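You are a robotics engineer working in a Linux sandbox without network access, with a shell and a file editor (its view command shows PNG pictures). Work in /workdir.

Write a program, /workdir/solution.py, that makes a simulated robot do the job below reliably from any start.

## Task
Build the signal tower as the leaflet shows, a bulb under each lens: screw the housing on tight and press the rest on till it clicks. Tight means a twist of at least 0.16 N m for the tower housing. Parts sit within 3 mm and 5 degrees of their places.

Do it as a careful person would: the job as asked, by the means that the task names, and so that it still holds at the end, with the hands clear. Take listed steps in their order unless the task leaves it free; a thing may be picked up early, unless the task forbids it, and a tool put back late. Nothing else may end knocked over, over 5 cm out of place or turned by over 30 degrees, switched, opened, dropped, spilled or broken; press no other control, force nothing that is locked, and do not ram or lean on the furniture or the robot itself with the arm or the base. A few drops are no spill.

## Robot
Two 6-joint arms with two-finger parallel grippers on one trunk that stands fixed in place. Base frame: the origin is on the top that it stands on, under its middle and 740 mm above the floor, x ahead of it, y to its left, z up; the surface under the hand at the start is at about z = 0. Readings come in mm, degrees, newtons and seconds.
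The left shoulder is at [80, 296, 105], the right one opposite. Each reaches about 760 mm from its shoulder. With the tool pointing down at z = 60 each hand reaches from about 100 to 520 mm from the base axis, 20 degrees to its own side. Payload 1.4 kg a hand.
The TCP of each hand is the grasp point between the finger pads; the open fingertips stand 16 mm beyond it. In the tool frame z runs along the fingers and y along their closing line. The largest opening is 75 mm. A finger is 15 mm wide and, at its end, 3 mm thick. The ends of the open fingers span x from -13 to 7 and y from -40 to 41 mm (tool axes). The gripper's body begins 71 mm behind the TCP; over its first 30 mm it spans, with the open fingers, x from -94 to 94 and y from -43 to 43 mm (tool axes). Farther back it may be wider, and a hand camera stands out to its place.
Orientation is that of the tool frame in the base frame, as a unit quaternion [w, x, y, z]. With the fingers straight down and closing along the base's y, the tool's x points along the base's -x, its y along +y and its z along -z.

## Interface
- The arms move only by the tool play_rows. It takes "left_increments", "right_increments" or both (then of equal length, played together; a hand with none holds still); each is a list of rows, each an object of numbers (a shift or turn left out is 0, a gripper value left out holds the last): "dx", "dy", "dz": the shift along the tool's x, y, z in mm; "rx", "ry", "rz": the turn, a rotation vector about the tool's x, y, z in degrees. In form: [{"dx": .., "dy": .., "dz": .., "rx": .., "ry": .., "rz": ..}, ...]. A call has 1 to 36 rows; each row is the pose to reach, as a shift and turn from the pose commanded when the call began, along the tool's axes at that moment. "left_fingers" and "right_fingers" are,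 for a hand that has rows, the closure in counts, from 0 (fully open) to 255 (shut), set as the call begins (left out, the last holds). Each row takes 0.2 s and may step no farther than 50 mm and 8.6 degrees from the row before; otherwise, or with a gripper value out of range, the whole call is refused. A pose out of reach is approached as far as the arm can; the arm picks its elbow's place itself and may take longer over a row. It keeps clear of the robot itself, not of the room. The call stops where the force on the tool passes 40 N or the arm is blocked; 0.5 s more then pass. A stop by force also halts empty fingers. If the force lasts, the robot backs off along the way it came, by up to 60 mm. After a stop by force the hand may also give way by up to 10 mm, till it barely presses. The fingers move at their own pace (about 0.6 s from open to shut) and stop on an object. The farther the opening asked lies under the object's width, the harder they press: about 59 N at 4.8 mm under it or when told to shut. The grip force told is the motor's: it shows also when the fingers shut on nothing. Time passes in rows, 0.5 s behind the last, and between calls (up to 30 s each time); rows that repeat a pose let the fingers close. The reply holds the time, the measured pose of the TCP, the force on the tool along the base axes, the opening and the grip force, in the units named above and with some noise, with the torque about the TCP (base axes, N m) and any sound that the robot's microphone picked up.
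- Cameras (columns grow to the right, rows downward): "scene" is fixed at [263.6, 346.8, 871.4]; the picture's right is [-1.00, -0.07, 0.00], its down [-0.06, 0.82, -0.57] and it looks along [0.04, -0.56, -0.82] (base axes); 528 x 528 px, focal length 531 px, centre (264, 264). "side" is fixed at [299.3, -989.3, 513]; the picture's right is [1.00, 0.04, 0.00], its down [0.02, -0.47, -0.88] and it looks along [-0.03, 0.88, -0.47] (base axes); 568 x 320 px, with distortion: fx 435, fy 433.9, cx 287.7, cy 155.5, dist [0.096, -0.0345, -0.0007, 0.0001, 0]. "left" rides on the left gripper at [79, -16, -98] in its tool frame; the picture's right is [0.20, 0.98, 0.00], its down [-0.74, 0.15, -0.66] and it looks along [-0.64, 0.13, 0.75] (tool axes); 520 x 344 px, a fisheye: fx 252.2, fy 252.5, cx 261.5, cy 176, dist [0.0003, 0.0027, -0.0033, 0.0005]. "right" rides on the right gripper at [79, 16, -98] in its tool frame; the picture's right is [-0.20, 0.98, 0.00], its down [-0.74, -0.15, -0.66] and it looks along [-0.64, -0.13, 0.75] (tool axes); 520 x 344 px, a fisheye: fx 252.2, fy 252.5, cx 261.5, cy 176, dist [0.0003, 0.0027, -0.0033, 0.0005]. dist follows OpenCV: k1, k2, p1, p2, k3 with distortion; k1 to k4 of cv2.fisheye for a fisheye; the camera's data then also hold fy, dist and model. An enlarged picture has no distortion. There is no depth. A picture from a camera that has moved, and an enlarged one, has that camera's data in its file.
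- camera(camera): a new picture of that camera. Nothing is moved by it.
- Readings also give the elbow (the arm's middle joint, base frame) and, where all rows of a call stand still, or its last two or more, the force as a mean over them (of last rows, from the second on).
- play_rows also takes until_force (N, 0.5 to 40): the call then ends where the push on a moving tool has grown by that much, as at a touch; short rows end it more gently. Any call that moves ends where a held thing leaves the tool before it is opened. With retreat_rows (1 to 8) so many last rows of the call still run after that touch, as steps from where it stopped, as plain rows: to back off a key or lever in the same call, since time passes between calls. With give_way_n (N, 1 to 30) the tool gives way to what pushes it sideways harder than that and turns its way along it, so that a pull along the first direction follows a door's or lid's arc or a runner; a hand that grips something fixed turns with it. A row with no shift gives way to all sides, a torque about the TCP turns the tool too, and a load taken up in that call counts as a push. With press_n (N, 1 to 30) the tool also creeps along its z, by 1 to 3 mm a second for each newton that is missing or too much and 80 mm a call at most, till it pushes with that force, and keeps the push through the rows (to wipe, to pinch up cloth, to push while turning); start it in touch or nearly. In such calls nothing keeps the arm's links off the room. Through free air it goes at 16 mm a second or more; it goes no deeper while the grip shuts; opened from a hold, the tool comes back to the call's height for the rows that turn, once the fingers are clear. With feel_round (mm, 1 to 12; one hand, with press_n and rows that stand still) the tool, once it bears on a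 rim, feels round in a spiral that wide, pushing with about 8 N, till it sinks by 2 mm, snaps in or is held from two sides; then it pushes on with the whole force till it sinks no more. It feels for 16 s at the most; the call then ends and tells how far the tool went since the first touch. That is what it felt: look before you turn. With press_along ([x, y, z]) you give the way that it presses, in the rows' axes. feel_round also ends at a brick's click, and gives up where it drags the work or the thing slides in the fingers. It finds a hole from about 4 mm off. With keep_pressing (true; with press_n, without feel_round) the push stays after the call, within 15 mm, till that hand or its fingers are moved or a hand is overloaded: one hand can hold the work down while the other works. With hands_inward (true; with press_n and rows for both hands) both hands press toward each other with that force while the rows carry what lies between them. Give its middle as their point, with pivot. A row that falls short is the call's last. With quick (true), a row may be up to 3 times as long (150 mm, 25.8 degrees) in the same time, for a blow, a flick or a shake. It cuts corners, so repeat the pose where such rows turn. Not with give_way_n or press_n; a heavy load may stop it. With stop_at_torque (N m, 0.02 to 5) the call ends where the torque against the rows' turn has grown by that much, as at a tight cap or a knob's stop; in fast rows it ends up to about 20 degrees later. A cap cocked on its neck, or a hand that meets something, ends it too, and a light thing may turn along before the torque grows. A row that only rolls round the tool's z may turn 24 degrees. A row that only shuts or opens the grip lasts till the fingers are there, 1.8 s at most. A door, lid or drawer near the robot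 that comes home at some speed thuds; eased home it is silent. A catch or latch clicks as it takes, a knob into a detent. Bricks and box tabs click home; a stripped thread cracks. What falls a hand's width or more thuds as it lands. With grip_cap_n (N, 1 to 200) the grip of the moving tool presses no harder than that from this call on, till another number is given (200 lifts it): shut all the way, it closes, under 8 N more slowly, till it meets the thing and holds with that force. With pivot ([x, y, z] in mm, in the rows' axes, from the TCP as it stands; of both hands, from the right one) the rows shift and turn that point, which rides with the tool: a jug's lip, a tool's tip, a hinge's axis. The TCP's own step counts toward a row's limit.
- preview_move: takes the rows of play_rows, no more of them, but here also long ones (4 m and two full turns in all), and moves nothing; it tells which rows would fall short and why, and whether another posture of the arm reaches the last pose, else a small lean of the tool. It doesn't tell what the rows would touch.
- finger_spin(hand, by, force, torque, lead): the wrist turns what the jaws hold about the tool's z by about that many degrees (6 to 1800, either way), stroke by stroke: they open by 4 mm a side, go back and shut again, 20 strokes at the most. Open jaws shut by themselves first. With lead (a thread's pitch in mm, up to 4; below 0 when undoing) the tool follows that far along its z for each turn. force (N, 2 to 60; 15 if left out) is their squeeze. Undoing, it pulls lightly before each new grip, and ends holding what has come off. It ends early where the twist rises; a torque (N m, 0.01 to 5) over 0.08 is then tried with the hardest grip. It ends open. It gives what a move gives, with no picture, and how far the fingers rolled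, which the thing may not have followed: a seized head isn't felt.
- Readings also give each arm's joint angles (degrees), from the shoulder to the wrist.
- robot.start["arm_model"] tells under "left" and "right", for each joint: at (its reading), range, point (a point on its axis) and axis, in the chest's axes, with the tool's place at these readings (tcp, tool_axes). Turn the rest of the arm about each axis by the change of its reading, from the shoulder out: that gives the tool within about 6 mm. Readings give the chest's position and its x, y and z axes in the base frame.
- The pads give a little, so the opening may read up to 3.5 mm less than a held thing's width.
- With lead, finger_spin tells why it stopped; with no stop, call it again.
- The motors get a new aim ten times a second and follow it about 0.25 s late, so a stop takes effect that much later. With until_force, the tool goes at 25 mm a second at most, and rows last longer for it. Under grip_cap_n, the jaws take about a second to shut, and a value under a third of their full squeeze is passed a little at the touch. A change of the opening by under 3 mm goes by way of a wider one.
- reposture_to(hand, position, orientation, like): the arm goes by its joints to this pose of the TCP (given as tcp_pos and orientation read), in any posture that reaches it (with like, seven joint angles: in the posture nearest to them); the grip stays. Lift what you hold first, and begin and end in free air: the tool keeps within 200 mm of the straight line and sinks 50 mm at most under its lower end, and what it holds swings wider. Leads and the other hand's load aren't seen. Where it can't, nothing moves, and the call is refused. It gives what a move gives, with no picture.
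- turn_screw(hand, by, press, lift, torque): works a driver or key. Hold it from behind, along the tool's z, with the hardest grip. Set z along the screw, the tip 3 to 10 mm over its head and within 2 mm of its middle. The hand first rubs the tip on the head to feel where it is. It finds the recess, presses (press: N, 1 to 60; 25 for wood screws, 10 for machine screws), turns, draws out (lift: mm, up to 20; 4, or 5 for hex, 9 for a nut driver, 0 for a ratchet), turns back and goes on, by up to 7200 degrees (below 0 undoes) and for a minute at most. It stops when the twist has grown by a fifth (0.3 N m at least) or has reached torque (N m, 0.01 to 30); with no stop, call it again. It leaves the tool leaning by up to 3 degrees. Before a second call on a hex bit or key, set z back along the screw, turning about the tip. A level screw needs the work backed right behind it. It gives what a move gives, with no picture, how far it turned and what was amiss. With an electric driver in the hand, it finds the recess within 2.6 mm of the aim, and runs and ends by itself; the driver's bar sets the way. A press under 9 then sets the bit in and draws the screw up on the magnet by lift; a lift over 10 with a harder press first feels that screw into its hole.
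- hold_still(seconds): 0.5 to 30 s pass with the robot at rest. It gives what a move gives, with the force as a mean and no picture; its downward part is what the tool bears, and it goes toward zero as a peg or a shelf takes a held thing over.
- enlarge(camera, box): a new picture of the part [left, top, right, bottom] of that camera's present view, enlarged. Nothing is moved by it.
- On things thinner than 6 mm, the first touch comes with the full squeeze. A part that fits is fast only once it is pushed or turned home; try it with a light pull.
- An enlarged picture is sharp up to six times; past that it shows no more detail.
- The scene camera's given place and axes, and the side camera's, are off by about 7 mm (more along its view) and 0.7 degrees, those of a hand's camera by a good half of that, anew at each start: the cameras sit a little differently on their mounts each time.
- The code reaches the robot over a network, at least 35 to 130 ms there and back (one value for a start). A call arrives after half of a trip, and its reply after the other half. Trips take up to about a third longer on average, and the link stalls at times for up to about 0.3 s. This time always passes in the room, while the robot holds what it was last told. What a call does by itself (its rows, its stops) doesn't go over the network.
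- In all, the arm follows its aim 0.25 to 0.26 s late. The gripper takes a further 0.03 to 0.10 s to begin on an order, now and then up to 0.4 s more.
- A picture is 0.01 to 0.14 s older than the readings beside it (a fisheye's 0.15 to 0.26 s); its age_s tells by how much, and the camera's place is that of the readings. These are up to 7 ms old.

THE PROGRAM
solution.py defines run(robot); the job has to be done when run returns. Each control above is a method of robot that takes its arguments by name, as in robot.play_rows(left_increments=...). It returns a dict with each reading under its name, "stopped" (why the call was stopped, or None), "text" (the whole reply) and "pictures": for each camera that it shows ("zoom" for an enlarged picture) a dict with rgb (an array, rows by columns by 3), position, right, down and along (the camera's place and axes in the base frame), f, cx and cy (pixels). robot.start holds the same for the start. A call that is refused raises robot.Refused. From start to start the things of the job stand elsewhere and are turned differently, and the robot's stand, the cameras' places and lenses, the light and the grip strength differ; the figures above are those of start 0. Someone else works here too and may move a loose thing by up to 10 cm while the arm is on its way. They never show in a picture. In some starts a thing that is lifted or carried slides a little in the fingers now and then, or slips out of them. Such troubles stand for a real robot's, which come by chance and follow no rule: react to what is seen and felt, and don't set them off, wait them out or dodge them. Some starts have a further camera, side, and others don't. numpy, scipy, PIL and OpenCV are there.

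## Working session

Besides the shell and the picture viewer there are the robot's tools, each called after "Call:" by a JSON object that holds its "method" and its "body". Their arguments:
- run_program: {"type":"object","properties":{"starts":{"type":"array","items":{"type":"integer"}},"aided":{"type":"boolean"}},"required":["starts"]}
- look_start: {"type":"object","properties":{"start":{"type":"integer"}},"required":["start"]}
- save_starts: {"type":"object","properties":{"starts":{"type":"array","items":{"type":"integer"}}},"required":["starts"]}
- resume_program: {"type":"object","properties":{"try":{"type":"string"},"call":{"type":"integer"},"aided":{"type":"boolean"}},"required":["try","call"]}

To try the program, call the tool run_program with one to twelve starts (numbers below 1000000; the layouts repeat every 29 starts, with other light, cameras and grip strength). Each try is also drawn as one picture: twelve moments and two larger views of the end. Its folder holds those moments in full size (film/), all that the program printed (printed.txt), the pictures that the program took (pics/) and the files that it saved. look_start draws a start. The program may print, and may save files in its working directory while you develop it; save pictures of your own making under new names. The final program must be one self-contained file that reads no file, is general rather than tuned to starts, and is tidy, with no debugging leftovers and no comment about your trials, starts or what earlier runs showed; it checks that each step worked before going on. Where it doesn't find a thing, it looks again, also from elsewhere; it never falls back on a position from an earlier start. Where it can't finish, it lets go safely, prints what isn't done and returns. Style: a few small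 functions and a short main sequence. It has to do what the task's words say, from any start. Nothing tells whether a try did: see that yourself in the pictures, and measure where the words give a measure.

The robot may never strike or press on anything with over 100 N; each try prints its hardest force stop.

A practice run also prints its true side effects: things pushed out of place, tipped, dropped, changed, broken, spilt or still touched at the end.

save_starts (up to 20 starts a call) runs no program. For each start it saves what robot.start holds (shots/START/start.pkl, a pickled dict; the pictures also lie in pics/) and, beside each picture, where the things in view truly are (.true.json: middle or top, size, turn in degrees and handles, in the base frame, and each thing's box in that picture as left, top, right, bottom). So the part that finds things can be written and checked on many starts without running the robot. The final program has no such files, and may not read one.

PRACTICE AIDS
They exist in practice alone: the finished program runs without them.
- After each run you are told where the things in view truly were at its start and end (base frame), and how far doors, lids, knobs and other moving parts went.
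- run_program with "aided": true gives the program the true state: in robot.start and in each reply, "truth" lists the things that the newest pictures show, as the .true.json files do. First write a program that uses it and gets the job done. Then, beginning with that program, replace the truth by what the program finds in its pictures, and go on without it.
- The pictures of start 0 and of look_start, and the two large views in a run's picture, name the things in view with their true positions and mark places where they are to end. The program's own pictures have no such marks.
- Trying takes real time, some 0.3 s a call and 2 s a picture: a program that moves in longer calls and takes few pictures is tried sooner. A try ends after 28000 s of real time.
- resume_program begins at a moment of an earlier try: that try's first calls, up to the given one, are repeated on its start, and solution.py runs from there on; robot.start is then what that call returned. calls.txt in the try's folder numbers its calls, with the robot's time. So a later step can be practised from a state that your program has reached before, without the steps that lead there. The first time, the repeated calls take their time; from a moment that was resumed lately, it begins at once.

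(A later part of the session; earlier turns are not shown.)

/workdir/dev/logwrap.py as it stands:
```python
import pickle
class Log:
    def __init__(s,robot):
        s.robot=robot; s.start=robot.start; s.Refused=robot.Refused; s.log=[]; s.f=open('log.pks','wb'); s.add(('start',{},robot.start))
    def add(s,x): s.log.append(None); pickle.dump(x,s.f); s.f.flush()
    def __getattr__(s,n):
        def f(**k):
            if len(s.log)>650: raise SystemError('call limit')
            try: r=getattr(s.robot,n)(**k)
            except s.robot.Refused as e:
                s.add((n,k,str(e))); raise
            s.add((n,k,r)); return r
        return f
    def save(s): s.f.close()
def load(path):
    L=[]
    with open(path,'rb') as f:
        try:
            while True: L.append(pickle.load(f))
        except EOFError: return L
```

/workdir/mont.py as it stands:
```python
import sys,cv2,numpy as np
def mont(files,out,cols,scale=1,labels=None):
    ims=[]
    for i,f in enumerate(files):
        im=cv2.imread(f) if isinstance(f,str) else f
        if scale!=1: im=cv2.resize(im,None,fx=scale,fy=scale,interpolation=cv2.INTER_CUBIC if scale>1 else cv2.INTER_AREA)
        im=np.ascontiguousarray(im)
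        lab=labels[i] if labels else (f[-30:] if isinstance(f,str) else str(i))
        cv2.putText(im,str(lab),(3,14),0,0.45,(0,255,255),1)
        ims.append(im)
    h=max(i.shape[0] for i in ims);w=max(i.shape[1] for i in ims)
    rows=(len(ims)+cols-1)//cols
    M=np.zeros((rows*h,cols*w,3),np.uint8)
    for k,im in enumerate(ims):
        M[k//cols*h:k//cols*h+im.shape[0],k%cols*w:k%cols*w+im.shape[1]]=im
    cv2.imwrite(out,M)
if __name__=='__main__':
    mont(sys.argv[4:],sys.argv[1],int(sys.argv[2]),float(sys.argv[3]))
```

```bash
cd /workdir; cat src/h_steps.py
```

```text
# ---------------------------------------------------------------- handling the parts

def fair_score(part):
    return .45 if part.kind == "bulb" else .54


def sight(cell, arm, part, span):
    """The hand camera's view, and the part as it shows within the span of where it should be, or None."""
    others = [p for p in cell.loose + cell.tower if p is not part and np.hypot(*(p.foot - part.foot)[:2]) < 170]
    for _ in range(2):
        view = cell.look(arm.hand, part.middle, 60)
        (seen,), score = locate(view, [part], span, 3, others)
        print("  sight", part.kind, seen.foot - part.foot, round(score, 2), kind_of(view, seen))
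        if score > fair_score(part):
            return view, seen
        cell.act("hold_still", seconds=1)
    return view, None


def measure(cell, arm, part):
    """Calibrate by a close look at a part that stands on the table; gives the part as it shows."""
    view, seen = sight(cell, arm, part, 15)
    if not seen:
        raise Trouble(f"the {part.kind} is not where it was")
    cell.note(view, seen, part)
    return cell.revise(view, [seen])[0].upright()


def hover(cell, arm, part, R):
    arm.other.travel(arm.other.rest)
    arm.travel(arm.solve(grip_point(part) - R @ TIP + headroom(part) * UP, R), opening=gape(part))


def descend(arm, part, R):
    """Bring the open fingers down on either side of the part."""
    arm.move(grip_point(part) - R @ TIP + headroom(part) * UP, R, 3)
    arm.move(grip_point(part) - R @ TIP, R, 1.5, 10)


def fetch(cell, arm, part, tilt):
    """Take a part from the table."""
    R = stance(arm, part, tilt, cell.posts(part))[1]
    hover(cell, arm, part, R)
    cell.loose.remove(part)
    cell.focus = part.foot
    part = measure(cell, arm, part)
    descend(arm, part, R)
    part = (sight(cell, arm, part, 7)[1] or part).upright()
    arm.move(grip_point(part) - R @ TIP, R)
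    arm.play([{}] * 3, opening=0)
    arm.hold(part)
    cell.heard = ""
    check_grip(arm)
    arm.rise(headroom(part))
    inspect_load(arm, cell.look(arm.hand, arm.load().middle, 55))


def check_grip(arm):
    if not arm.grips(arm.held):
        raise Trouble(f"the {arm.held.kind} is not in the fingers")


def inspect_load(arm, view, others=()):
    """Measure how the held part sits: it may have slid along the fingers or turned between them."""
    check_grip(arm)
    tcp, R = arm.pose()
    (part,), score = locate(view, [arm.load()], 8, 2, others)
    for angle in np.radians([-10, 10, -20, 20]) if score < fair_score(part) + .04 else []:
        (trial,), merit = locate(view, [arm.load().moved(0, rotation(angle * R[:, 1]), tcp + R @ TIP)], 8, 4, others)
        if merit - .06 > score:
            part, score = trial, merit - .06
    if score > fair_score(part) - .06:
        arm.hold(part)
    print("  held", arm.held.foot, arm.held.axis, round(score, 2), arm.reading("opening"))


def let_go(arm):
    """Open the fingers and lift them clear of the part."""
    part, arm.held = arm.held, None
    arm.play([{}] * 3, opening=gape(part))
    arm.rise(headroom(part))


def upright_at(arm, foot):
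    """The tool's pose that brings the held part upright to this place."""
    (tcp, R), part = arm.pose(), arm.load()
    turn = rotation(np.cross(part.axis, UP))
    return foot + turn @ (tcp - part.foot), turn @ R


def carry(arm, target, height, posts):
    """Bring the held part this high above its target."""
    merit, R = stance(arm, target, arm.tilt(), posts)
    if merit == -np.inf:
        raise NoWay(f"the {arm.hand} hand cannot bring the {target.kind} there")
    R = rotation(np.cross(R @ arm.held.axis, UP)) @ R
    arm.travel(arm.solve(target.foot + height * UP - R @ arm.held.foot, R))


def set_down(cell, arm, target):
    """Stand the held part on the table."""
    carry(arm, target, 25, cell.posts())
    inspect_load(arm, cell.look(arm.hand, arm.load().middle, 55))
    arm.shift(*upright_at(arm, target.foot + 6 * UP))
    arm.press(3)
    cell.loose.append(Part(target.kind, arm.load().foot * [1, 1, 0], UP, 1.))
    let_go(arm)


def ferry(cell, part, tower):
    """Move a part to a spot from which it can go on this tower."""
    arm, tilt, target = landing(cell, part, grips(cell, part, cell.posts(part)), tower)
    print("ferry", part.kind, part.foot, target.foot, arm.hand, round(np.degrees(tilt)))
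    fetch(cell, arm, part, tilt)
    set_down(cell, arm, target)


def take(cell, kind):
    """Get a part of this kind into a hand that can put it on the tower."""
    for _ in range(3):
        if kind in cell.missing():
            search(cell)
        parts = in_turn(cell, kind)
        if not parts:
            raise NoWay(f"no {kind} was found")
        for part in parts:
            if way := grip_for_tower(cell, part, cell.tower):
                print("take", kind, part.foot, way[1].hand, round(np.degrees(way[2])), round(way[0], 1))
                fetch(cell, way[1], part, way[2])
                return way[1]
        ferry(cell, parts[0], cell.tower)
    raise NoWay(f"no hand can bring the {kind} to the tower")


# ---------------------------------------------------------------- building the tower

def see_seat(cell, arm, span=5, learn=False):
    """Measure the held part and the top of the tower in one picture; gives the held part's seat as seen."""
    top = cell.tower[-2:]
    view = cell.look(arm.hand, (arm.load().middle + top[-1].middle) / 2, 65)
    inspect_load(arm, view, top)
    seen, score = locate(view, top, span, 1, [arm.load()])
    print("  tower", seen[-1].foot - top[-1].foot, seen[-1].axis, round(score, 2))
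    if score < .4:
        raise Trouble("the top of the tower does not show")
    if learn:
        widest = max((-1, 0), key=lambda i: top[i].radius)
        cell.note(view, seen[widest], cell.tower[0], top[widest].foot[2])
    return seat(seen, arm.held.kind)


def align(cell, arm, gap):
    """Steer the held part by sight until it hangs upright over its seat, this far above it."""
    for _ in range(4):
        goal = see_seat(cell, arm).foot + gap * UP
        miss = goal - arm.load().foot
        print("  miss", miss, round(angle_between(arm.load().axis, UP), 1))
        if np.hypot(*miss[:2]) < 1.2 and abs(miss[2]) < 3 and angle_between(arm.load().axis, UP) < 2.5:
            return
        arm.shift(*upright_at(arm, goal), 8)


def bring_to_tower(cell, arm):
    """Bring the held part to just above where it begins to engage."""
    target = seat(cell.tower, arm.held.kind)
    top = cell.tower[-1].foot[2] + cell.tower[-1].height - target.foot[2]
    carry(arm, target, top + 15, cell.posts(tower=[]))
    target = see_seat(cell, arm, 11, learn=True)
    if np.hypot(*(target.foot - arm.load().foot)[:2]) > 3:
        arm.shift(*upright_at(arm, target.foot + (top + 12) * UP))
    gap = 16 if target.kind == "housing" else 11
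    arm.shift(*upright_at(arm, target.foot + gap * UP), 10)
    cell.calibrate()
    align(cell, arm, gap)


def press_home(cell, arm):
    """Press the held part down till it clicks, or the housing till it rests on its thread; tells whether it did."""
    for options in ({"force": 8, "rows": 12}, {"force": 15, "feel_round": 4}):
        arm.press(**options)
        miss = arm.load().foot - seat(cell.tower, arm.held.kind).foot
        print("  pressed", cell.heard, arm.reading("force"), miss)
        miss = -see_seat(cell, arm).foot + arm.load().foot
        print("  snapped" if "snap" in cell.heard else "  stuck", arm.held.kind, miss, len(cell.robot.log) - 1)
        if "snap" in cell.heard or arm.held.kind == "housing" and miss[2] < 8:
            return True
    return False


def add(cell, kind):
    """Put the next part on the tower."""
    arm = take(cell, kind)
    for _ in range(2):
        bring_to_tower(cell, arm)
        if press_home(cell, arm):
            cell.tower.append(seat(cell.tower, kind))
            return let_go(arm)
        arm.rise(20)
    raise Trouble(f"the {kind} did not go home")


def turn_housing(arm, stroke):
    """One stroke there and back; tells whether the twist rose to tight, and after how many degrees."""
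    arm.play([{}] * 3, opening=0)
    check_grip(arm)
    before, tight = arm.pose()[1], False
    try:
        arm.follow(np.vstack([arm.q(), stroke[1:]]), stop_at_torque=.25, press_n=3)
    except Trouble as stop:
        tight = "torque grew" in str(stop)
    turn = angle_between(before[:, 1], arm.pose()[1][:, 1])
    print("  stroke", round(turn), tight, arm.reading("ft_torque"), arm.reading("force"), arm.load().foot)
    arm.play([{}] * 3, opening=2 * arm.held.radius + 14)
    arm.follow(np.vstack([arm.q(), stroke[min(int(turn / 10), len(stroke) - 1)::-1]]))
    return tight, turn


def tighten(cell):
    """Screw the housing down till it stops by its twist, and does so again at once."""
    base, housing = cell.tower
    arm, R = widest_stroke(cell)
    print("tighten", arm.hand, len(R), angle_between(R[0, :, 2], -UP))
    hover(cell, arm, housing, R[0])
    housing = seat([measure(cell, arm, base)], "housing")
    descend(arm, housing.moved(2 * UP), R[0])
    arm.hold(housing)
    stroke, stops = arm.solve(grip_point(housing) + 2 * UP - R @ TIP, R), 0
    for _ in range(150 // (len(R) - 1) + 3):
        tight, turn = turn_housing(arm, stroke)
        stops = tight * (1 + stops * (turn < 20))
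        if stops == 2:
            break
    let_go(arm)
    view = cell.look(arm.hand, housing.middle, 65)
    scores = [locate(view, [base, cell.tower[1].moved(gap * UP)], 5, 1)[1] for gap in (0, 3)]
    print("  gap", scores)
    if stops < 2 or scores[0] < scores[1]:
        raise Trouble("the housing did not get tight")


def clear_site(cell):
    """Move aside the parts that the growing tower would block."""
    tower, waiting = cell.tower[:1], {kind: in_turn(cell, kind) for kind in ORDER}
    for kind in ORDER:
        part = waiting[kind].pop(0) if waiting[kind] else None
        if part and len(tower) > 1 and np.linalg.norm(part.foot - tower[0].foot) < 180:
            if all(way[0] < -12 for way in grips(cell, part, cell.posts(part, tower))):
                ferry(cell, part, tower)
        tower = tower + [seat(tower, kind)]


def recover(cell):
    """After trouble: rise clear, and stand a part that is still held on the table."""
    for arm in cell.arms:
        if arm.held and not (arm.grips(arm.held) and arm.held.kind in cell.missing()):
            arm.held = None
        if np.abs(arm.q() - arm.rest).max() > .1:
            arm.shunned.append(arm.q())
            if not arm.held and arm.reading("gripper_force") > 5:
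                arm.play([{}] * 3, opening=min(arm.reading("opening") + 22, FULL_OPENING))
            if arm.pose()[0][2] < 65 or arm.clearance(arm.q(), arm.reading("opening"), cell.posts()) < 5:
                with suppress(Trouble):
                    arm.rise(45)
        if arm.held:
            set_down(cell, arm, landing(cell, arm.load(), [(0, arm, arm.tilt())], cell.tower)[2])


def persist(cell, step, *arguments):
    """Do a step, and try it again after trouble."""
    failures = 0
    while failures < 8:
        try:
            if failures:
                recover(cell)
            return step(cell, *arguments)
        except Trouble as trouble:
            print(f"trouble: {trouble}")
            failures += 4 if isinstance(trouble, NoWay) else 1
    raise Trouble("it failed again and again")


def run(robot):
    cell = Cell(robot)
    try:
        persist(cell, survey)
        persist(cell, clear_site)
        for kind in ORDER:
            persist(cell, add, kind)
            if kind == "housing":
                persist(cell, tighten)
        print("The tower is built.")
    except Trouble as trouble:
        print(f"Not done: {', '.join(ORDER[max(len(cell.tower) - 1, 0):])} ({trouble}).")
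        with suppress(Trouble):
            recover(cell)
    for arm in cell.arms:
        with suppress(Trouble):
            arm.travel(arm.rest)
```

Call:
{"method": "run_program", "body": {"starts": [0,1,3,4,6,7,10,11], "aided": true}}

```text
start 0: the program ran to its end; ended at 740 s after 287 calls; force stops 0; side effects: none; picture: runs/023_start0/film.png
truly, at the start (base frame, mm): tower housing middle [372.0, -224.0, 21.0], turned -113.0 degrees; led bulb middle [289.0, -17.0, 13.0], turned 162.0 degrees; lens middle [580.0, -338.0, 21.0], turned 113.0 degrees; led bulb middle [110.0, 148.0, 13.0], turned -36.0 degrees; lens middle [363.0, -87.0, 21.0], turned 98.0 degrees; led bulb middle [112.0, -156.0, 13.0], turned -59.0 degrees; lens middle [301.0, -388.0, 21.0], turned 0.0 degrees; led bulb middle [280.0, -313.0, 13.0], turned -112.0 degrees; lens middle [146.0, -224.0, 21.0], turned -60.0 degrees; buzzer middle [425.0, -321.0, 16.0], turned 162.0 degrees; tower cap middle [234.0, -244.0, 10.0], turned -143.0 degrees; leaflet middle [558.0, -2.0, 133.0], turned -41.0 degrees
truly, at the end (base frame, mm): tower housing middle [283.0, -141.0, 29.0], turned -91.0 degrees; lens middle [283.0, -141.0, 63.0], turned 162.0 degrees; led bulb middle [283.0, -141.0, 158.0], turned -95.0 degrees; lens middle [283.0, -141.0, 97.0], turned 160.0 degrees; led bulb middle [283.0, -141.0, 90.0], turned -39.0 degrees; lens middle [283.0, -141.0, 131.0], turned 70.0 degrees; led bulb middle [283.0, -141.0, 124.0], turned -62.0 degrees; lens middle [146.0, -224.0, 21.0], turned -60.0 degrees; buzzer middle [425.0, -321.0, 16.0], turned 162.0 degrees; tower cap middle [234.0, -244.0, 10.0], turned -143.0 degrees; leaflet middle [558.0,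 -2.0, 133.0], turned -41.0 degrees
trouble: the right arm fell short
trouble: the left arm fell short
trouble: the right hand does not get to its place
trouble: the right arm fell short
trouble: the right hand does not get to its place
Not done: red, buzzer, cap (it failed again and again). [1118s cpu 202]

start 1: the program ran to its end; ended at 576 s after 257 calls; force stops 0; side effects: none; picture: runs/023_start1/film.png
truly, at the start (base frame, mm): tower housing middle [107.0, -19.0, 21.0], turned -80.0 degrees; led bulb middle [241.0, 186.0, 13.0], turned 27.0 degrees; lens middle [205.0, -53.0, 21.0], turned -157.0 degrees; led bulb middle [438.0, 258.0, 13.0], turned 120.0 degrees; lens middle [322.0, 384.0, 21.0], turned 173.0 degrees; led bulb middle [242.0, 277.0, 13.0], turned 125.0 degrees; lens middle [317.0, 111.0, 21.0], turned -17.0 degrees; led bulb middle [382.0, 297.0, 13.0], turned 77.0 degrees; lens middle [525.0, 592.0, 21.0], turned 68.0 degrees; buzzer middle [152.0, 102.0, 16.0], turned -171.0 degrees; tower cap middle [539.0, 300.0, 10.0], turned 70.0 degrees; leaflet middle [588.0, 69.0, 133.0], turned -125.0 degrees
truly, at the end (base frame, mm): tower housing middle [354.0, 212.0, 29.0], turned -39.0 degrees; led bulb middle [354.0, 212.0, 124.0], turned 57.0 degrees; lens middle [354.0, 212.0, 63.0], turned -107.0 degrees; led bulb middle [354.0, 212.0, 90.0], turned 110.0 degrees; lens middle [354.0, 212.0, 97.0], turned 133.0 degrees; led bulb middle [354.0, 212.0, 158.0], turned 86.0 degrees; lens middle [354.0, 212.0, 131.0], turned 23.0 degrees; led bulb middle [354.0, 212.0, 56.0], turned 37.0 degrees; lens middle [354.0, 212.0, 166.0], turned 16.0 degrees; buzzer middle [354.0, 212.0, 195.0], turned 180.0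 degrees; tower cap middle [354.0, 212.0, 213.0], turned 50.0 degrees
trouble: the housing did not get tight
The tower is built. [986s cpu 148]

start 3: the program ran to its end; ended at 573 s after 255 calls; force stops 1, the hardest at 47 N; side effects: none; picture: runs/023_start3/film.png
truly, at the start (base frame, mm): tower housing middle [216.0, -110.0, 21.0], turned -135.0 degrees; led bulb middle [474.0, 225.0, 13.0], turned 151.0 degrees; lens middle [406.0, 139.0, 21.0], turned 32.0 degrees; led bulb middle [289.0, 263.0, 13.0], turned -171.0 degrees; lens middle [262.0, 338.0, 21.0], turned 11.0 degrees; led bulb middle [592.0, 231.0, 13.0], turned 53.0 degrees; lens middle [246.0, 183.0, 21.0], turned 139.0 degrees; led bulb middle [338.0, 317.0, 13.0], turned -150.0 degrees; lens middle [611.0, 466.0, 21.0], turned -111.0 degrees; buzzer middle [93.0, 42.0, 16.0], turned 90.0 degrees; tower cap middle [518.0, 271.0, 10.0], turned -58.0 degrees; leaflet middle [576.0, 10.0, 133.0], turned -132.0 degrees
truly, at the end (base frame, mm): tower housing middle [354.0, 212.0, 29.0], turned -81.0 degrees; led bulb middle [354.0, 212.0, 124.0], turned 171.0 degrees; lens middle [354.0, 212.0, 63.0], turned 42.0 degrees; led bulb middle [354.0, 212.0, 56.0], turned -162.0 degrees; lens middle [354.0, 212.0, 97.0], turned -19.0 degrees; led bulb middle [354.0, 212.0, 158.0], turned 43.0 degrees; lens middle [354.0, 212.0, 131.0], turned 120.0 degrees; led bulb middle [354.0, 212.0, 90.0], turned -160.0 degrees; lens middle [354.0, 212.0, 166.0], turned -90.0 degrees; buzzer middle [354.0, 212.0, 195.0], turned -160.0 degrees; tower cap middle [354.0, 212.0, 213.0], turned -68.0 degrees; leaflet middle [576.0, 10.0, 133.0], turned -132.0 degrees
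trouble: the left arm was stopped: stopped in row 8 (left hand): the force on the tool passed its limit at 47 N (the readings are from after the stop); the commanded pose is now the measured one
The tower is built. [957s cpu 138]

start 4: the program ran to its end; ended at 813 s after 385 calls; force stops 0; side effects: none; picture: runs/023_start4/film.png
truly, at the start (base frame, mm): tower housing middle [409.0, -519.0, 21.0], turned 149.0 degrees; led bulb middle [196.0, -363.0, 13.0], turned 0.0 degrees; lens middle [592.0, -330.0, 21.0], turned 104.0 degrees; led bulb middle [447.0, -275.0, 13.0], turned -141.0 degrees; lens middle [395.0, -83.0, 21.0], turned 49.0 degrees; led bulb middle [169.0, -275.0, 13.0], turned -18.0 degrees; lens middle [384.0, -381.0, 21.0], turned 69.0 degrees; led bulb middle [246.0, -315.0, 13.0], turned -8.0 degrees; lens middle [267.0, -16.0, 21.0], turned -144.0 degrees; buzzer middle [299.0, -267.0, 16.0], turned -30.0 degrees; tower cap middle [10.0, -123.0, 10.0], turned 69.0 degrees; leaflet middle [577.0, -12.0, 133.0], turned -50.0 degrees
truly, at the end (base frame, mm): tower housing middle [354.0, -212.0, 29.0], turned -157.0 degrees; led bulb middle [196.0, -363.0, 13.0], turned 0.0 degrees; lens middle [354.0, -212.0, 63.0], turned 124.0 degrees; led bulb middle [354.0, -212.0, 56.0], turned -121.0 degrees; lens middle [376.0, -154.0, 25.0], turned -88.0 degrees; led bulb middle [169.0, -275.0, 13.0], turned -18.0 degrees; lens middle [384.0, -381.0, 21.0], turned 69.0 degrees; led bulb middle [354.0, -212.0, 90.0], turned -17.0 degrees; lens middle [267.0, -16.0, 21.0], turned -144.0 degrees; buzzer middle [299.0, -267.0, 16.0], turned -30.0 degrees; tower cap middle [10.0, -123.0, 10.0], turned 69.0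 degrees
trouble: the right arm was stopped: stopped in row 10 (right hand): the held thing left the tool; the commanded pose is now the measured one
trouble: no green was found
trouble: no green was found
Not done: green, bulb, orange, bulb, red, buzzer, cap (it failed again and again). [1434s cpu 435]

start 6: the program ran to its end; ended at 716 s after 296 calls; force stops 0; side effects: none; picture: runs/023_start6/film.png
truly, at the start (base frame, mm): tower housing middle [157.0, -150.0, 21.0], turned -45.0 degrees; led bulb middle [203.0, 362.0, 13.0], turned 99.0 degrees; lens middle [445.0, -137.0, 21.0], turned -104.0 degrees; led bulb middle [335.0, 416.0, 13.0], turned 118.0 degrees; lens middle [340.0, 85.0, 21.0], turned 3.0 degrees; led bulb middle [346.0, 237.0, 13.0], turned -111.0 degrees; lens middle [250.0, 65.0, 21.0], turned -10.0 degrees; led bulb middle [133.0, 467.0, 13.0], turned 50.0 degrees; lens middle [375.0, 164.0, 21.0], turned -165.0 degrees; buzzer middle [153.0, 239.0, 16.0], turned 175.0 degrees; tower cap middle [433.0, 530.0, 10.0], turned -5.0 degrees; leaflet middle [579.0, 168.0, 133.0], turned -90.0 degrees
truly, at the end (base frame, mm): tower housing middle [300.0, 200.0, 29.0], turned 49.0 degrees; led bulb middle [300.0, 200.0, 90.0], turned 100.0 degrees; lens middle [300.0, 200.0, 63.0], turned -74.0 degrees; led bulb middle [300.0, 200.0, 124.0], turned 78.0 degrees; lens middle [300.0, 200.0, 97.0], turned -7.0 degrees; led bulb middle [300.0, 200.0, 56.0], turned -151.0 degrees; lens middle [300.0, 200.0, 131.0], turned 20.0 degrees; led bulb middle [300.0, 200.0, 158.0], turned -100.0 degrees; lens middle [300.0, 200.0, 166.0], turned 165.0 degrees; buzzer middle [153.0, 239.0, 16.0], turned 175.0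 degrees; tower cap middle [433.0, 530.0, 10.0], turned -5.0 degrees
trouble: the left arm fell short
trouble: the left arm fell short
trouble: the left hand does not get to its place
trouble: the left arm fell short
trouble: the left arm fell short
Not done: buzzer, cap (it failed again and again). [1102s cpu 229]

start 7: the program ran to its end; ended at 558 s after 257 calls; force stops 0; side effects: none; picture: runs/023_start7/film.png
truly, at the start (base frame, mm): tower housing middle [253.0, 299.0, 21.0], turned -79.0 degrees; led bulb middle [607.0, 431.0, 13.0], turned 175.0 degrees; lens middle [101.0, -54.0, 21.0], turned 162.0 degrees; led bulb middle [231.0, 108.0, 13.0], turned 88.0 degrees; lens middle [491.0, 272.0, 21.0], turned -122.0 degrees; led bulb middle [565.0, 326.0, 13.0], turned -162.0 degrees; lens middle [159.0, 177.0, 21.0], turned 67.0 degrees; led bulb middle [304.0, 139.0, 13.0], turned -64.0 degrees; lens middle [443.0, 527.0, 21.0], turned -97.0 degrees; buzzer middle [402.0, 132.0, 16.0], turned 11.0 degrees; tower cap middle [343.0, 487.0, 10.0], turned 63.0 degrees; leaflet middle [553.0, 26.0, 133.0], turned -129.0 degrees
truly, at the end (base frame, mm): tower housing middle [354.0, 212.0, 29.0], turned -117.0 degrees; led bulb middle [354.0, 212.0, 158.0], turned 145.0 degrees; lens middle [354.0, 212.0, 63.0], turned -148.0 degrees; led bulb middle [354.0, 212.0, 90.0], turned 118.0 degrees; lens middle [354.0, 212.0, 97.0], turned -122.0 degrees; led bulb middle [354.0, 212.0, 124.0], turned 178.0 degrees; lens middle [354.0, 212.0, 131.0], turned 17.0 degrees; led bulb middle [354.0, 212.0, 56.0], turned -54.0 degrees; lens middle [354.0, 212.0, 165.0], turned -147.0 degrees; buzzer middle [354.0, 212.0, 195.0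], turned 1.0 degrees; tower cap middle [354.0, 212.0, 213.0], turned 14.0 degrees; leaflet middle [553.0, 26.0, 133.0], turned -129.0 degrees
trouble: the housing did not get tight
The tower is built. [949s cpu 128]

start 10: the program ran to its end; ended at 674 s after 248 calls; force stops 0; side effects: none; picture: runs/023_start10/film.png
truly, at the start (base frame, mm): tower housing middle [154.0, 209.0, 21.0], turned 76.0 degrees; led bulb middle [192.0, 334.0, 13.0], turned -101.0 degrees; lens middle [203.0, 101.0, 21.0], turned -73.0 degrees; led bulb middle [149.0, 346.0, 13.0], turned 160.0 degrees; lens middle [402.0, 266.0, 21.0], turned -38.0 degrees; led bulb middle [215.0, 227.0, 13.0], turned -153.0 degrees; lens middle [120.0, -14.0, 21.0], turned -128.0 degrees; led bulb middle [121.0, 408.0, 13.0], turned -105.0 degrees; lens middle [263.0, 714.0, 21.0], turned -145.0 degrees; buzzer middle [377.0, 353.0, 16.0], turned 24.0 degrees; tower cap middle [392.0, 444.0, 10.0], turned -106.0 degrees; leaflet middle [593.0, 239.0, 133.0], turned -94.0 degrees
truly, at the end (base frame, mm): tower housing middle [300.0, 300.0, 29.0], turned 110.0 degrees; led bulb middle [300.0, 300.0, 90.0], turned -141.0 degrees; lens middle [300.0, 300.0, 63.0], turned -2.0 degrees; led bulb middle [149.0, 346.0, 13.0], turned 160.0 degrees; lens middle [300.0, 300.0, 97.0], turned -38.0 degrees; led bulb middle [300.0, 300.0, 56.0], turned -143.0 degrees; lens middle [120.0, -14.0, 21.0], turned -128.0 degrees; led bulb middle [121.0, 408.0, 13.0], turned -105.0 degrees; lens middle [263.0, 714.0, 21.0], turned -145.0 degrees; buzzer middle [377.0, 353.0, 16.0], turned 24.0 degrees; tower cap middle [392.0, 444.0, 10.0], turned -106.0 degrees; leaflet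 middle [593.0, 239.0, 133.0], turned -94.0 degrees
trouble: the left hand does not get to its place
trouble: the left hand does not get to its place
trouble: the left hand does not get to its place
trouble: the left hand does not get to its place
trouble: the left hand does not get to its place
Not done: bulb, orange, bulb, red, buzzer, cap (it failed again and again). [1011s cpu 222]

start 11: the program ran to its end; ended at 653 s after 297 calls; force stops 0; side effects: none; picture: runs/023_start11/film.png
truly, at the start (base frame, mm): tower housing middle [88.0, 56.0, 21.0], turned 60.0 degrees; led bulb middle [501.0, 296.0, 13.0], turned -39.0 degrees; lens middle [252.0, 130.0, 21.0], turned -124.0 degrees; led bulb middle [570.0, 270.0, 13.0], turned 99.0 degrees; lens middle [326.0, 282.0, 21.0], turned -30.0 degrees; led bulb middle [362.0, 107.0, 13.0], turned 109.0 degrees; lens middle [442.0, 259.0, 21.0], turned -159.0 degrees; led bulb middle [286.0, 392.0, 13.0], turned -5.0 degrees; lens middle [590.0, 556.0, 21.0], turned -79.0 degrees; buzzer middle [234.0, 230.0, 16.0], turned -14.0 degrees; tower cap middle [343.0, 479.0, 10.0], turned -167.0 degrees; leaflet middle [546.0, 62.0, 133.0], turned -134.0 degrees
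truly, at the end (base frame, mm): tower housing middle [354.0, 212.0, 29.0], turned 156.0 degrees; led bulb middle [354.0, 212.0, 90.0], turned -69.0 degrees; lens middle [354.0, 212.0, 63.0], turned -114.0 degrees; led bulb middle [354.0, 212.0, 158.0], turned 76.0 degrees; lens middle [354.0, 212.0, 97.0], turned 11.0 degrees; led bulb middle [354.0, 212.0, 56.0], turned 119.0 degrees; lens middle [354.0, 212.0, 131.0], turned -170.0 degrees; led bulb middle [354.0, 212.0, 124.0], turned -45.0 degrees; lens middle [354.0, 212.0, 166.0], turned -129.0 degrees; buzzer middle [354.0, 212.0, 195.0], turned -94.0 degrees; tower cap middle [354.0, 212.0, 213.0], turned 144.0 degrees; leaflet middle [546.0, 62.0, 133.0], turned -134.0 degrees
trouble: the bulb is not where it was
The tower is built. [1015s cpu 168]
```

```bash
cd /workdir; for s in 0 6 10; do echo "#### $s"; grep -n -E "^(==|take|ferry|trouble|tighten|Not)" runs/023_start$s/out.txt | tail -32 | cut -c1-150; done
```

```text
#### 0
95:take green [362.95 -86.62   0.  ] right 22 -4.4
109:== bulb t 636 call 147
110:take bulb [ 279.98 -313.22    0.  ] right 22 -3.8
124:== orange t 686 call 164
125:take orange [ 301.17 -388.71    0.  ] right 22 -3.5
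139:== bulb t 733 call 179
140:take bulb [109.9  148.91   0.  ] right 28 -3.6
154:== red t 779 call 195
155:take red [ 145.94 -224.25    0.  ] left 35 -9.9
157:trouble: the left arm fell short
158:== red t 801 call 202
159:take red [ 147.2  -223.72    0.  ] right 22 -17.1
161:trouble: the right arm fell short
162:== red t 864 call 215
163:take red [ 146.84 -224.2     0.  ] right 22 -19.9
165:trouble: the right hand does not get to its place
166:== red t 917 call 228
167:take red [ 146.63 -224.25    0.  ] right 28 -29.1
169:trouble: the right arm fell short
170:== red t 970 call 243
171:take red [ 146.52 -224.44    0.  ] left 35 -29.6
173:trouble: the left arm fell short
174:== red t 1015 call 256
175:take red [ 146.33 -224.59    0.  ] right 22 -30.4
177:trouble: the right hand does not get to its place
178:== red t 1068 call 271
179:take red [ 146.41 -224.69    0.  ] right 28 -33.5
180:trouble: the right arm fell short
181:== red t 1101 call 280
182:take red [ 146.41 -224.69    0.  ] right 22 -35.2
184:trouble: the right hand does not get to its place
185:Not done: red, buzzer, cap (it failed again and again).
#### 6
96:take bulb [337.28 414.94   0.  ] left 22 -3.0
113:== orange t 782 call 201
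114:take orange [251.91  63.59   0.  ] left 22 -3.1
128:== bulb t 833 call 216
129:take bulb [134.23 466.12   0.  ] left 22 -7.1
143:== red t 890 call 231
144:take red [377.52 163.02   0.  ] left 22 -8.6
161:== buzzer t 944 call 251
162:take buzzer [154.85 238.47   0.  ] left 28 -21.7
164:trouble: the left hand does not get to its place
165:== buzzer t 954 call 256
166:take buzzer [154.14 238.04   0.  ] left 22 -25.7
167:trouble: the left arm fell short
168:== buzzer t 994 call 264
169:take buzzer [154.14 238.04   0.  ] left 28 -31.7
170:trouble: the left arm fell short
171:== buzzer t 997 call 265
172:take buzzer [154.14 238.04   0.  ] left 22 -35.0
174:trouble: the left arm fell short
175:== buzzer t 1009 call 272
176:take buzzer [154.08 238.1    0.  ] left 28 -36.2
177:trouble: the left arm fell short
178:== buzzer t 1045 call 280
179:take buzzer [154.08 238.1    0.  ] left 28 -47.3
181:trouble: the left hand does not get to its place
182:== buzzer t 1057 call 286
183:take buzzer [154.07 238.13   0.  ] left 28 -48.5
184:trouble: the left arm fell short
185:== buzzer t 1094 call 294
186:take buzzer [154.07 238.13   0.  ] left 28 -61.6
187:trouble: the left arm fell short
188:Not done: buzzer, cap (it failed again and again).
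#### 10
38:take bulb [215.07 224.82   0.  ] left 8 -4.6
55:== blue t 553 call 109
56:take blue [203.04  99.26   0.  ] left 22 -3.1
73:== bulb t 601 call 127
74:take bulb [192.67 333.49   0.  ] left 0 -9.0
88:== green t 646 call 142
89:take green [402.52 263.57   0.  ] left 22 -4.2
109:== bulb t 698 call 161
110:take bulb [149.13 345.24   0.  ] left 15 -25.5
111:trouble: the left arm fell short
112:== bulb t 703 call 162
113:take bulb [149.13 345.24   0.  ] left 15 -27.4
115:trouble: the left hand does not get to its place
116:== bulb t 716 call 167
117:take bulb [148.94 345.09   0.  ] left 15 -28.6
119:trouble: the left arm fell short
120:== bulb t 768 call 182
121:take bulb [148.83 344.57   0.  ] left 8 -29.7
123:trouble: the left hand does not get to its place
124:== bulb t 819 call 195
125:take bulb [148.79 344.58   0.  ] left 22 -33.3
127:trouble: the left hand does not get to its place
128:== bulb t 874 call 208
129:take bulb [148.77 344.64   0.  ] left 8 -35.2
131:trouble: the left hand does not get to its place
132:== bulb t 922 call 221
133:take bulb [148.76 344.65   0.  ] left 15 -36.9
135:trouble: the left hand does not get to its place
136:== bulb t 965 call 234
137:take bulb [148.62 344.7    0.  ] left 8 -41.2
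139:trouble: the left hand does not get to its place
140:Not done: bulb, orange, bulb, red, buzzer, cap (it failed again and again).
```

```bash
cd /workdir; cat dev/lib.py; cat dev/t15.py; cat dev/mont.py; cat dev/rec.py
```

```text
import glob,sys,pickle,json,time
sys.path.insert(0,'/workdir')
from mont import mont
for f in sorted(glob.glob('/workdir/src/*.py')): exec(compile(open(f).read(),f,'exec'))
np.set_printoptions(precision=2,suppress=True,linewidth=170)
def truth(s):
    d={}
    for f in glob.glob(f'/workdir/shots/{s%29}/pics/*.true.json'):
        for t in json.load(open(f))['things']: d[(t['name'],tuple(t['centre']))]=t
    return list(d.values())
def start(s): return pickle.load(open(f'/workdir/shots/{s}/start.pkl','rb'))
def true_leaflet(s):
    t=[t for t in truth(s) if t['name']=='leaflet'][0]; a=np.radians(t['yaw'])
    return np.r_[(np.array(t['centre'])-96.5*np.cross(UP,heading(a)))[:2],a]
from logwrap import load
import types
_m=types.ModuleType('devrun'); _m.__dict__.update(globals()); sys.modules['devrun']=_m
def cellof(run,label): return pickle.load(open(f'/workdir/runs/{run}/cell_{label}.pkl','rb'))
def logof(run): return load(f'/workdir/runs/{run}/log.pks')
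def viewof(L,i,cell=None):
    n,k,r=L[i]; nm=k['camera']; v=View(nm,r['pictures'].get('zoom') or r['pictures'][nm])
    return v.correct(cell.errors[nm]) if cell else v
def overlay(view,parts,others=(),name=None,sc=1):
    im=cv2.resize(view.rgb[...,::-1],None,fx=sc,fy=sc,interpolation=cv2.INTER_CUBIC)
    _,uv,_=visible_edges(view,parts,others)
    for u in (uv+.5)*sc-.5:
        if np.abs(u).max()<5e3: cv2.circle(im,(int(u[0]*16),int(u[1]*16)),16,(255,0,255),-1,cv2.LINE_AA,4)
    if name: cv2.imwrite(name,im)
    return im
def recs(pattern='*'):
    return [r for f in sorted(glob.glob(f'/workdir/dev/rec_{pattern}.pkl')) for r in pickle.load(open(f,'rb'))]
def rview(r): return View(r['hand'],r['picture']).correct(r['error'])
def rtruth(r,p):
    nm={'housing':'tower housing','bulb':'led bulb','cap':'tower cap','buzzer':'buzzer'}.get(p.kind,'lens')
    T=[t for t in r['truth'] or [] if t['name']==nm]
    return min(T,key=lambda t:np.linalg.norm(t['centre']-p.middle),default=None)
def crop(v,p,half=30,size=260,gain=True):
    c=v.project(p.middle); h=half*v.scale(p.middle); s=size/(2*h)
    im=cv2.warpAffine(v.rgb[...,::-1],np.array([[s,0,size/2-s*c[0]],[0,s,size/2-s*c[1]]]),(size,size),flags=cv2.INTER_CUBIC)
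    return np.clip((im/np.percentile(im,98))**.7*255,0,255).astype(np.uint8) if gain else im
from lib import *
from logwrap import load
L=load(f'/workdir/runs/{sys.argv[1]}/log.pks'); a,b=int(sys.argv[2]),int(sys.argv[3])
prev={}
for i,(n,k,r) in enumerate(L[:b+1]):
    if isinstance(r,dict) and 'left_tcp_pos' in r:
        for h in('left','right'):
            p=np.array(r[h+'_tcp_pos']); R=Rotation.from_quat(np.roll(r[h+'_orientation'],-1)).as_matrix(); q=np.array(r[h+'_joint angles'])
            if i>=a and n=='play_rows' and h+'_increments' in k:
                row=k[h+'_increments'][-1]; d=prev[h][1]@[row.get(a,0) for a in('dx','dy','dz')]
                print(i,h[0],len(k[h+'_increments']),'t',r['t'],'to',(prev[h][0]+d).round(0),'off',(p-prev[h][0]-d).round(1),'q',np.delete(q,2).round(),'my',np.degrees(joints(p-SHOULDER[h],R)).round(),r[h+'_force'],r[h+'_opening'])
                for l in r['text'].split('\n'):
                    if l.strip() and not l.startswith(('left_','right_','chest','t:','left joints allow','right joints allow')): print('      ',l[:300])
            prev[h]=p,R,q
    elif i>=a: print(i,n,k.get('camera'),r if isinstance(r,str) else '')
"""Replay a logged run offline with the code of that run, and dump the inputs of the fitting steps."""
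import sys,glob,pickle,io,contextlib,os
os.environ['OMP_NUM_THREADS']='1'
src,RUN=sys.argv[1:3]; limit=int(sys.argv[3]) if len(sys.argv)>3 else 9999
for f in sorted(glob.glob(src+'/*.py')): exec(compile(open(f).read(),f,'exec'))
cv2.setNumThreads(1)
from logwrap import load
L=load(f'/workdir/runs/{RUN}/log.pks')
class End(BaseException): pass
class Rep:
    class Refused(Exception): pass
    def __init__(s): s.start=L[0][2]; s.log=[None]
    def __getattr__(s,n):
        def f(**k):
            i=len(s.log)
            if i>=min(len(L),limit) or L[i][0]!=n: print('end at',i,file=sys.stderr); raise End
            s.log.append(None)
            if isinstance(L[i][2],str): raise s.Refused(L[i][2])
            return L[i][2]
        return f
robot=Rep(); R_=[]
def P(p): return (p.kind,p.foot.copy(),np.array(p.axis))
_il=inspect_load
def inspect_load(arm,view,others=()):
    i=len(robot.log)-1; before=P(arm.held)
    _il(arm,view,others)
    R_.append(dict(what='held',run=RUN,i=i,hand=arm.hand,pose=arm.pose(),before=before,after=P(arm.held),others=[P(p) for p in others],tower=[P(p) for p in arm.cell.tower],
        picture=L[i][2]['pictures']['zoom'],truth=L[i][2].get('truth'),error=arm.error.copy(),heard=arm.cell.heard,prev=(L[i-1][0],{k:v for k,v in L[i-1][1].items() if 'incr' not in k}),opening=arm.reading('opening')))
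_s=sight
def sight(cell,arm,part,span,others=()):
    i=len(robot.log)
    R_.append(dict(what='sight',run=RUN,i=i,hand=arm.hand,pose=arm.pose(),before=P(part),others=[P(p) for p in others],picture=L[i][2]['pictures']['zoom'],truth=L[i][2].get('truth'),error=arm.error.copy(),span=span,opening=arm.reading('opening')))
    return _s(cell,arm,part,span,others)
with contextlib.redirect_stdout(io.StringIO()), contextlib.suppress(End): globals()['run_']=None; exec('pass')
name=RUN
exec(compile(open(sorted(glob.glob(src+'/*.py'))[-1]).read().split('def run(robot)')[1].join(['def main_(robot)','']),'x','exec'))
with contextlib.redirect_stdout(io.StringIO()), contextlib.suppress(End): main_(robot)
for r in R_: r['run']=name
pickle.dump(R_,open(f'/workdir/dev/rec_{name}.pkl','wb')); print(name,len(R_),len(robot.log),len(L))cat: dev/mont.py: No such file or directory
```

```bash
cd /workdir/dev; python3 t15.py 023_start0 196 228 | cut -c1-260
```

```text
196 r 21 t 449.0 to [ 183. -447.  151.] off [0.7 0.8 2.4] q [-50.  -7. 105.  83.  90.  -1.] my [-50.  -7.  91.  97.   0.  -1.] [0.8, 0.3, -0.2] 38.6
197 l 34 t 457.1 to [ 141. -241.   87.] off [ 2.9 -0.4  1.6] q [ 76.  46.  52.  54.  63. -49.] my [-76.  46.  39.  67. -27.  49.] [0.5, 1.2, 0.1] 71.5
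198 enlarge left 
199 l 3 t 459.6 to [ 138. -240.   89.] off [ 0.7  1.  -3.1] q [ 77.  46.  54.  54.  62. -49.] my [-77.  46.  40.  67. -28.  49.] [0.2, -3.0, -0.3] 71.5
200 l 3 t 460.8 to [ 138. -240.   89.] off [-0.2  0.  -0. ] q [ 77.  45.  54.  53.  62. -49.] my [-77.  45.  40.  67. -28.  49.] [0.9, -2.2, 0.6] 71.5
201 l 9 t 461.9 to [ 138. -241.   44.] off [-0.3  0.7 30.8] q [ 77.  45.  57.  50.  62. -49.] my [-77.  45.  44.  64. -28.  49.] [1.6, -2.9, 0.0] 71.5
       left hand out of reach, approached as far as the arm can: row 3 (row 3: the arm would meet the robot's body; short by 3.0 mm and 0.0 degrees)
202 l 13 t 465.1 to [ 138. -240.  120.] off [-0.1 -1.3  2.8] q [ 77.  46.  44.  61.  62. -49.] my [-77.  46.  30.  75. -28.  49.] [-1.2, 2.8, -1.1] 71.5
203 l 27 t 471.8 to [274. 258. 149.] off [ 3.1 -1.  -0.4] q [ 12.  -6. 104.  77.  90.  -2.] my [-12.  -6.  90.  91.   0.   2.] [0.1, -0.2, 0.4] 71.5
204 r 24 t 478.0 to [ 203. -174.  151.] off [ 0.4 -0.3  0.6] q [ 41.  -7. 105.  83.  89.  -2.] my [41. -7. 91. 97.  1. -2.] [-0.1, 0.2, -0.3] 38.6
205 camera right 
206 r 17 t 484.7 to [  89. -111.  151.] off [0.6 0.7 0.7] q [ 81.  -6. 105.  83.  90.  -1.] my [81. -6. 91. 97.  0. -1.] [1.2, -0.5, -0.4] 38.6
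207 camera right 
208 r 22 t 491.7 to [ 251. -295.  151.] off [-0.1 -0.9  0.4] q [  1.  -7. 105.  83.  89.  -2.] my [ 1. -7. 91. 97.  1. -2.] [-0.5, -0.3, 0.6] 38.6
209 camera right 
210 r 12 t 497.7 to [ 183. -446.  151.] off [-1.7  1.1 -1.4] q [-50.  -7. 106.  83.  90.  -1.] my [-50.  -7.  92.  97.   0.  -1.] [-1.2, 0.2, -0.6] 38.6
211 enlarge scene 
212 r 27 t 507.6 to [ 145. -230.   72.] off [ 0.1 -1.   0. ] q [ 46. -45. 143.  68. 105.  43.] my [ 46. -45. 130.  82. -15.  42.] [-0.7, 0.4, 0.4] 71.6
213 enlarge right 
214 r 9 t 510.1 to [ 144. -231.   26.] off [ 1.5 -0.1 34.5] q [ 46. -45. 146.  66. 105.  43.] my [ 46. -46. 132.  80. -15.  43.] [-0.3, 0.5, 0.6] 71.6
       right hand out of reach, approached as far as the arm can: row 3 (row 3: the arm would meet the robot's body; short by 6.0 mm and 0.0 degrees)
215 r 7 t 512.1 to [ 146. -231.  106.] off [ 0.9 -0.6 -1.7] q [ 46. -44. 136.  74. 105.  42.] my [ 46. -44. 122.  88. -15.  42.] [0.2, -0.7, -0.5] 71.6
216 r 16 t 516.6 to [ 204. -174.  151.] off [0.9 0.5 0.1] q [ 41.  -7. 105.  83.  90.  -1.] my [41. -7. 91. 96.  0. -1.] [0.4, 0.3, 0.0] 71.6
217 camera right 
218 r 16 t 523.3 to [  89. -111.  151.] off [-1.  -1.2  1.1] q [ 81.  -7. 105.  83.  89.  -1.] my [81. -7. 91. 97.  1. -2.] [-0.2, 0.9, 0.8] 71.6
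219 camera right 
220 r 22 t 531.2 to [ 251. -296.  151.] off [0.2 0.5 0.9] q [  1.  -7. 105.  83.  90.  -1.] my [ 1. -7. 91. 97.  0. -1.] [-0.8, -0.6, -1.1] 71.6
221 camera right 
222 r 12 t 537.5 to [ 183. -446.  151.] off [-1.8 -0.8 -0.8] q [-50.  -6. 105.  83.  90.  -2.] my [-50.  -6.  91.  97.   0.  -2.] [-0.7, 1.3, -0.7] 71.6
223 enlarge scene 
224 r 34 t 548.7 to [ 149. -231.   72.] off [12.   2.5  7.5] q [ 26. -40. 140.  70.  70. -62.] my [ 26. -40. 126.  84.  20. -62.] [0.7, 1.3, 0.3] 71.6
       right hand out of reach, approached as far as the arm can: row 32 (row 32: the arm would meet the robot's body; short by 13.0 mm and 2.0 degrees)
225 enlarge right 
226 r 5 t 550.5 to [ 148. -230.   73.] off [13.1  1.8  6.9] q [ 26. -40. 140.  70.  70. -62.] my [ 26. -40. 126.  84.  20. -62.] [-0.1, 1.2, 0.6] 71.6
       right hand out of reach, approached as far as the arm can: row 1 (row 1: the arm would meet the robot's body; short by 4.0 mm and 1.0 degrees)
227 r 5 t 551.3 to [ 148. -230.   73.] off [13.1  1.8  6.9] q [ 26. -40. 140.  70.  70. -62.] my [ 26. -40. 126.  84.  20. -62.] [1.0, 0.8, -0.6] 71.6
       right hand out of reach, approached as far as the arm can: row 1 (row 1: the arm would meet the robot's body; short by 5.0 mm and 1.0 degrees)
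228 r 5 t 552.1 to [ 148. -230.   73.] off [12.6  2.4  7.1] q [ 26. -40. 140.  70.  70. -62.] my [ 27. -40. 126.  84.  20. -62.] [0.7, -0.5, -0.2] 71.6
       right hand out of reach, approached as far as the arm can: row 1 (row 1: the arm would meet the robot's body; short by 5.0 mm and 1.0 degrees)
```

```bash
cd /workdir; ls dev; ls runs | grep -E "^02[0-2]"; for r in runs/020* runs/021* runs/022*; do ls $r | head -20; done 2>/dev/null | head -40
```

```text
__pycache__
ba.pkl
brief.sh
cal.pkl
cam.py
cases.pkl
devrun.py
fit.py
kin.py
lib.py
logwrap.py
mv.py
o1.txt
o2.txt
obs14.pkl
obs17.pkl
obs18.pkl
obs23.pkl
pose14.pkl
pose17.pkl
pose18.pkl
pose23.pkl
rec.py
rec_019_start0.pkl
rec_019_start2.pkl
rec_019_start3.pkl
rec_019_start4.pkl
rec_019_start6.pkl
rec_019_start7.pkl
rec_019_start8.pkl
t1.py
t10.py
t11.py
t12.py
t13.py
t14.py
t15.py
t16.py
t17.py
t18.py
t19.py
t2.py
t20.py
t21.py
t22.py
t23.py
t24.py
t25.py
t26.py
t27.py
t28.py
t29.py
t3.py
t30.py
t31.py
t32.py
t33.py
t34.py
t35.py
t36.py
t37.py
t38.py
t39.py
t4.py
t5.py
t6.py
t7.py
t8.py
t9.py
020_start3
021_start1
022_start6
calls.txt
film
film.png
fit_001.jpg
fit_002.jpg
fit_003.jpg
fit_004.jpg
fit_005.jpg
fit_006.jpg
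fit_007.jpg
fit_008.jpg
fit_009.jpg
fit_010.jpg
pics
printed.txt
solution.py
calls.txt
film
film.png
pics
printed.txt
solution.py
calls.txt
film
film.png
pics
prev.pkl
printed.txt
solution.py
```

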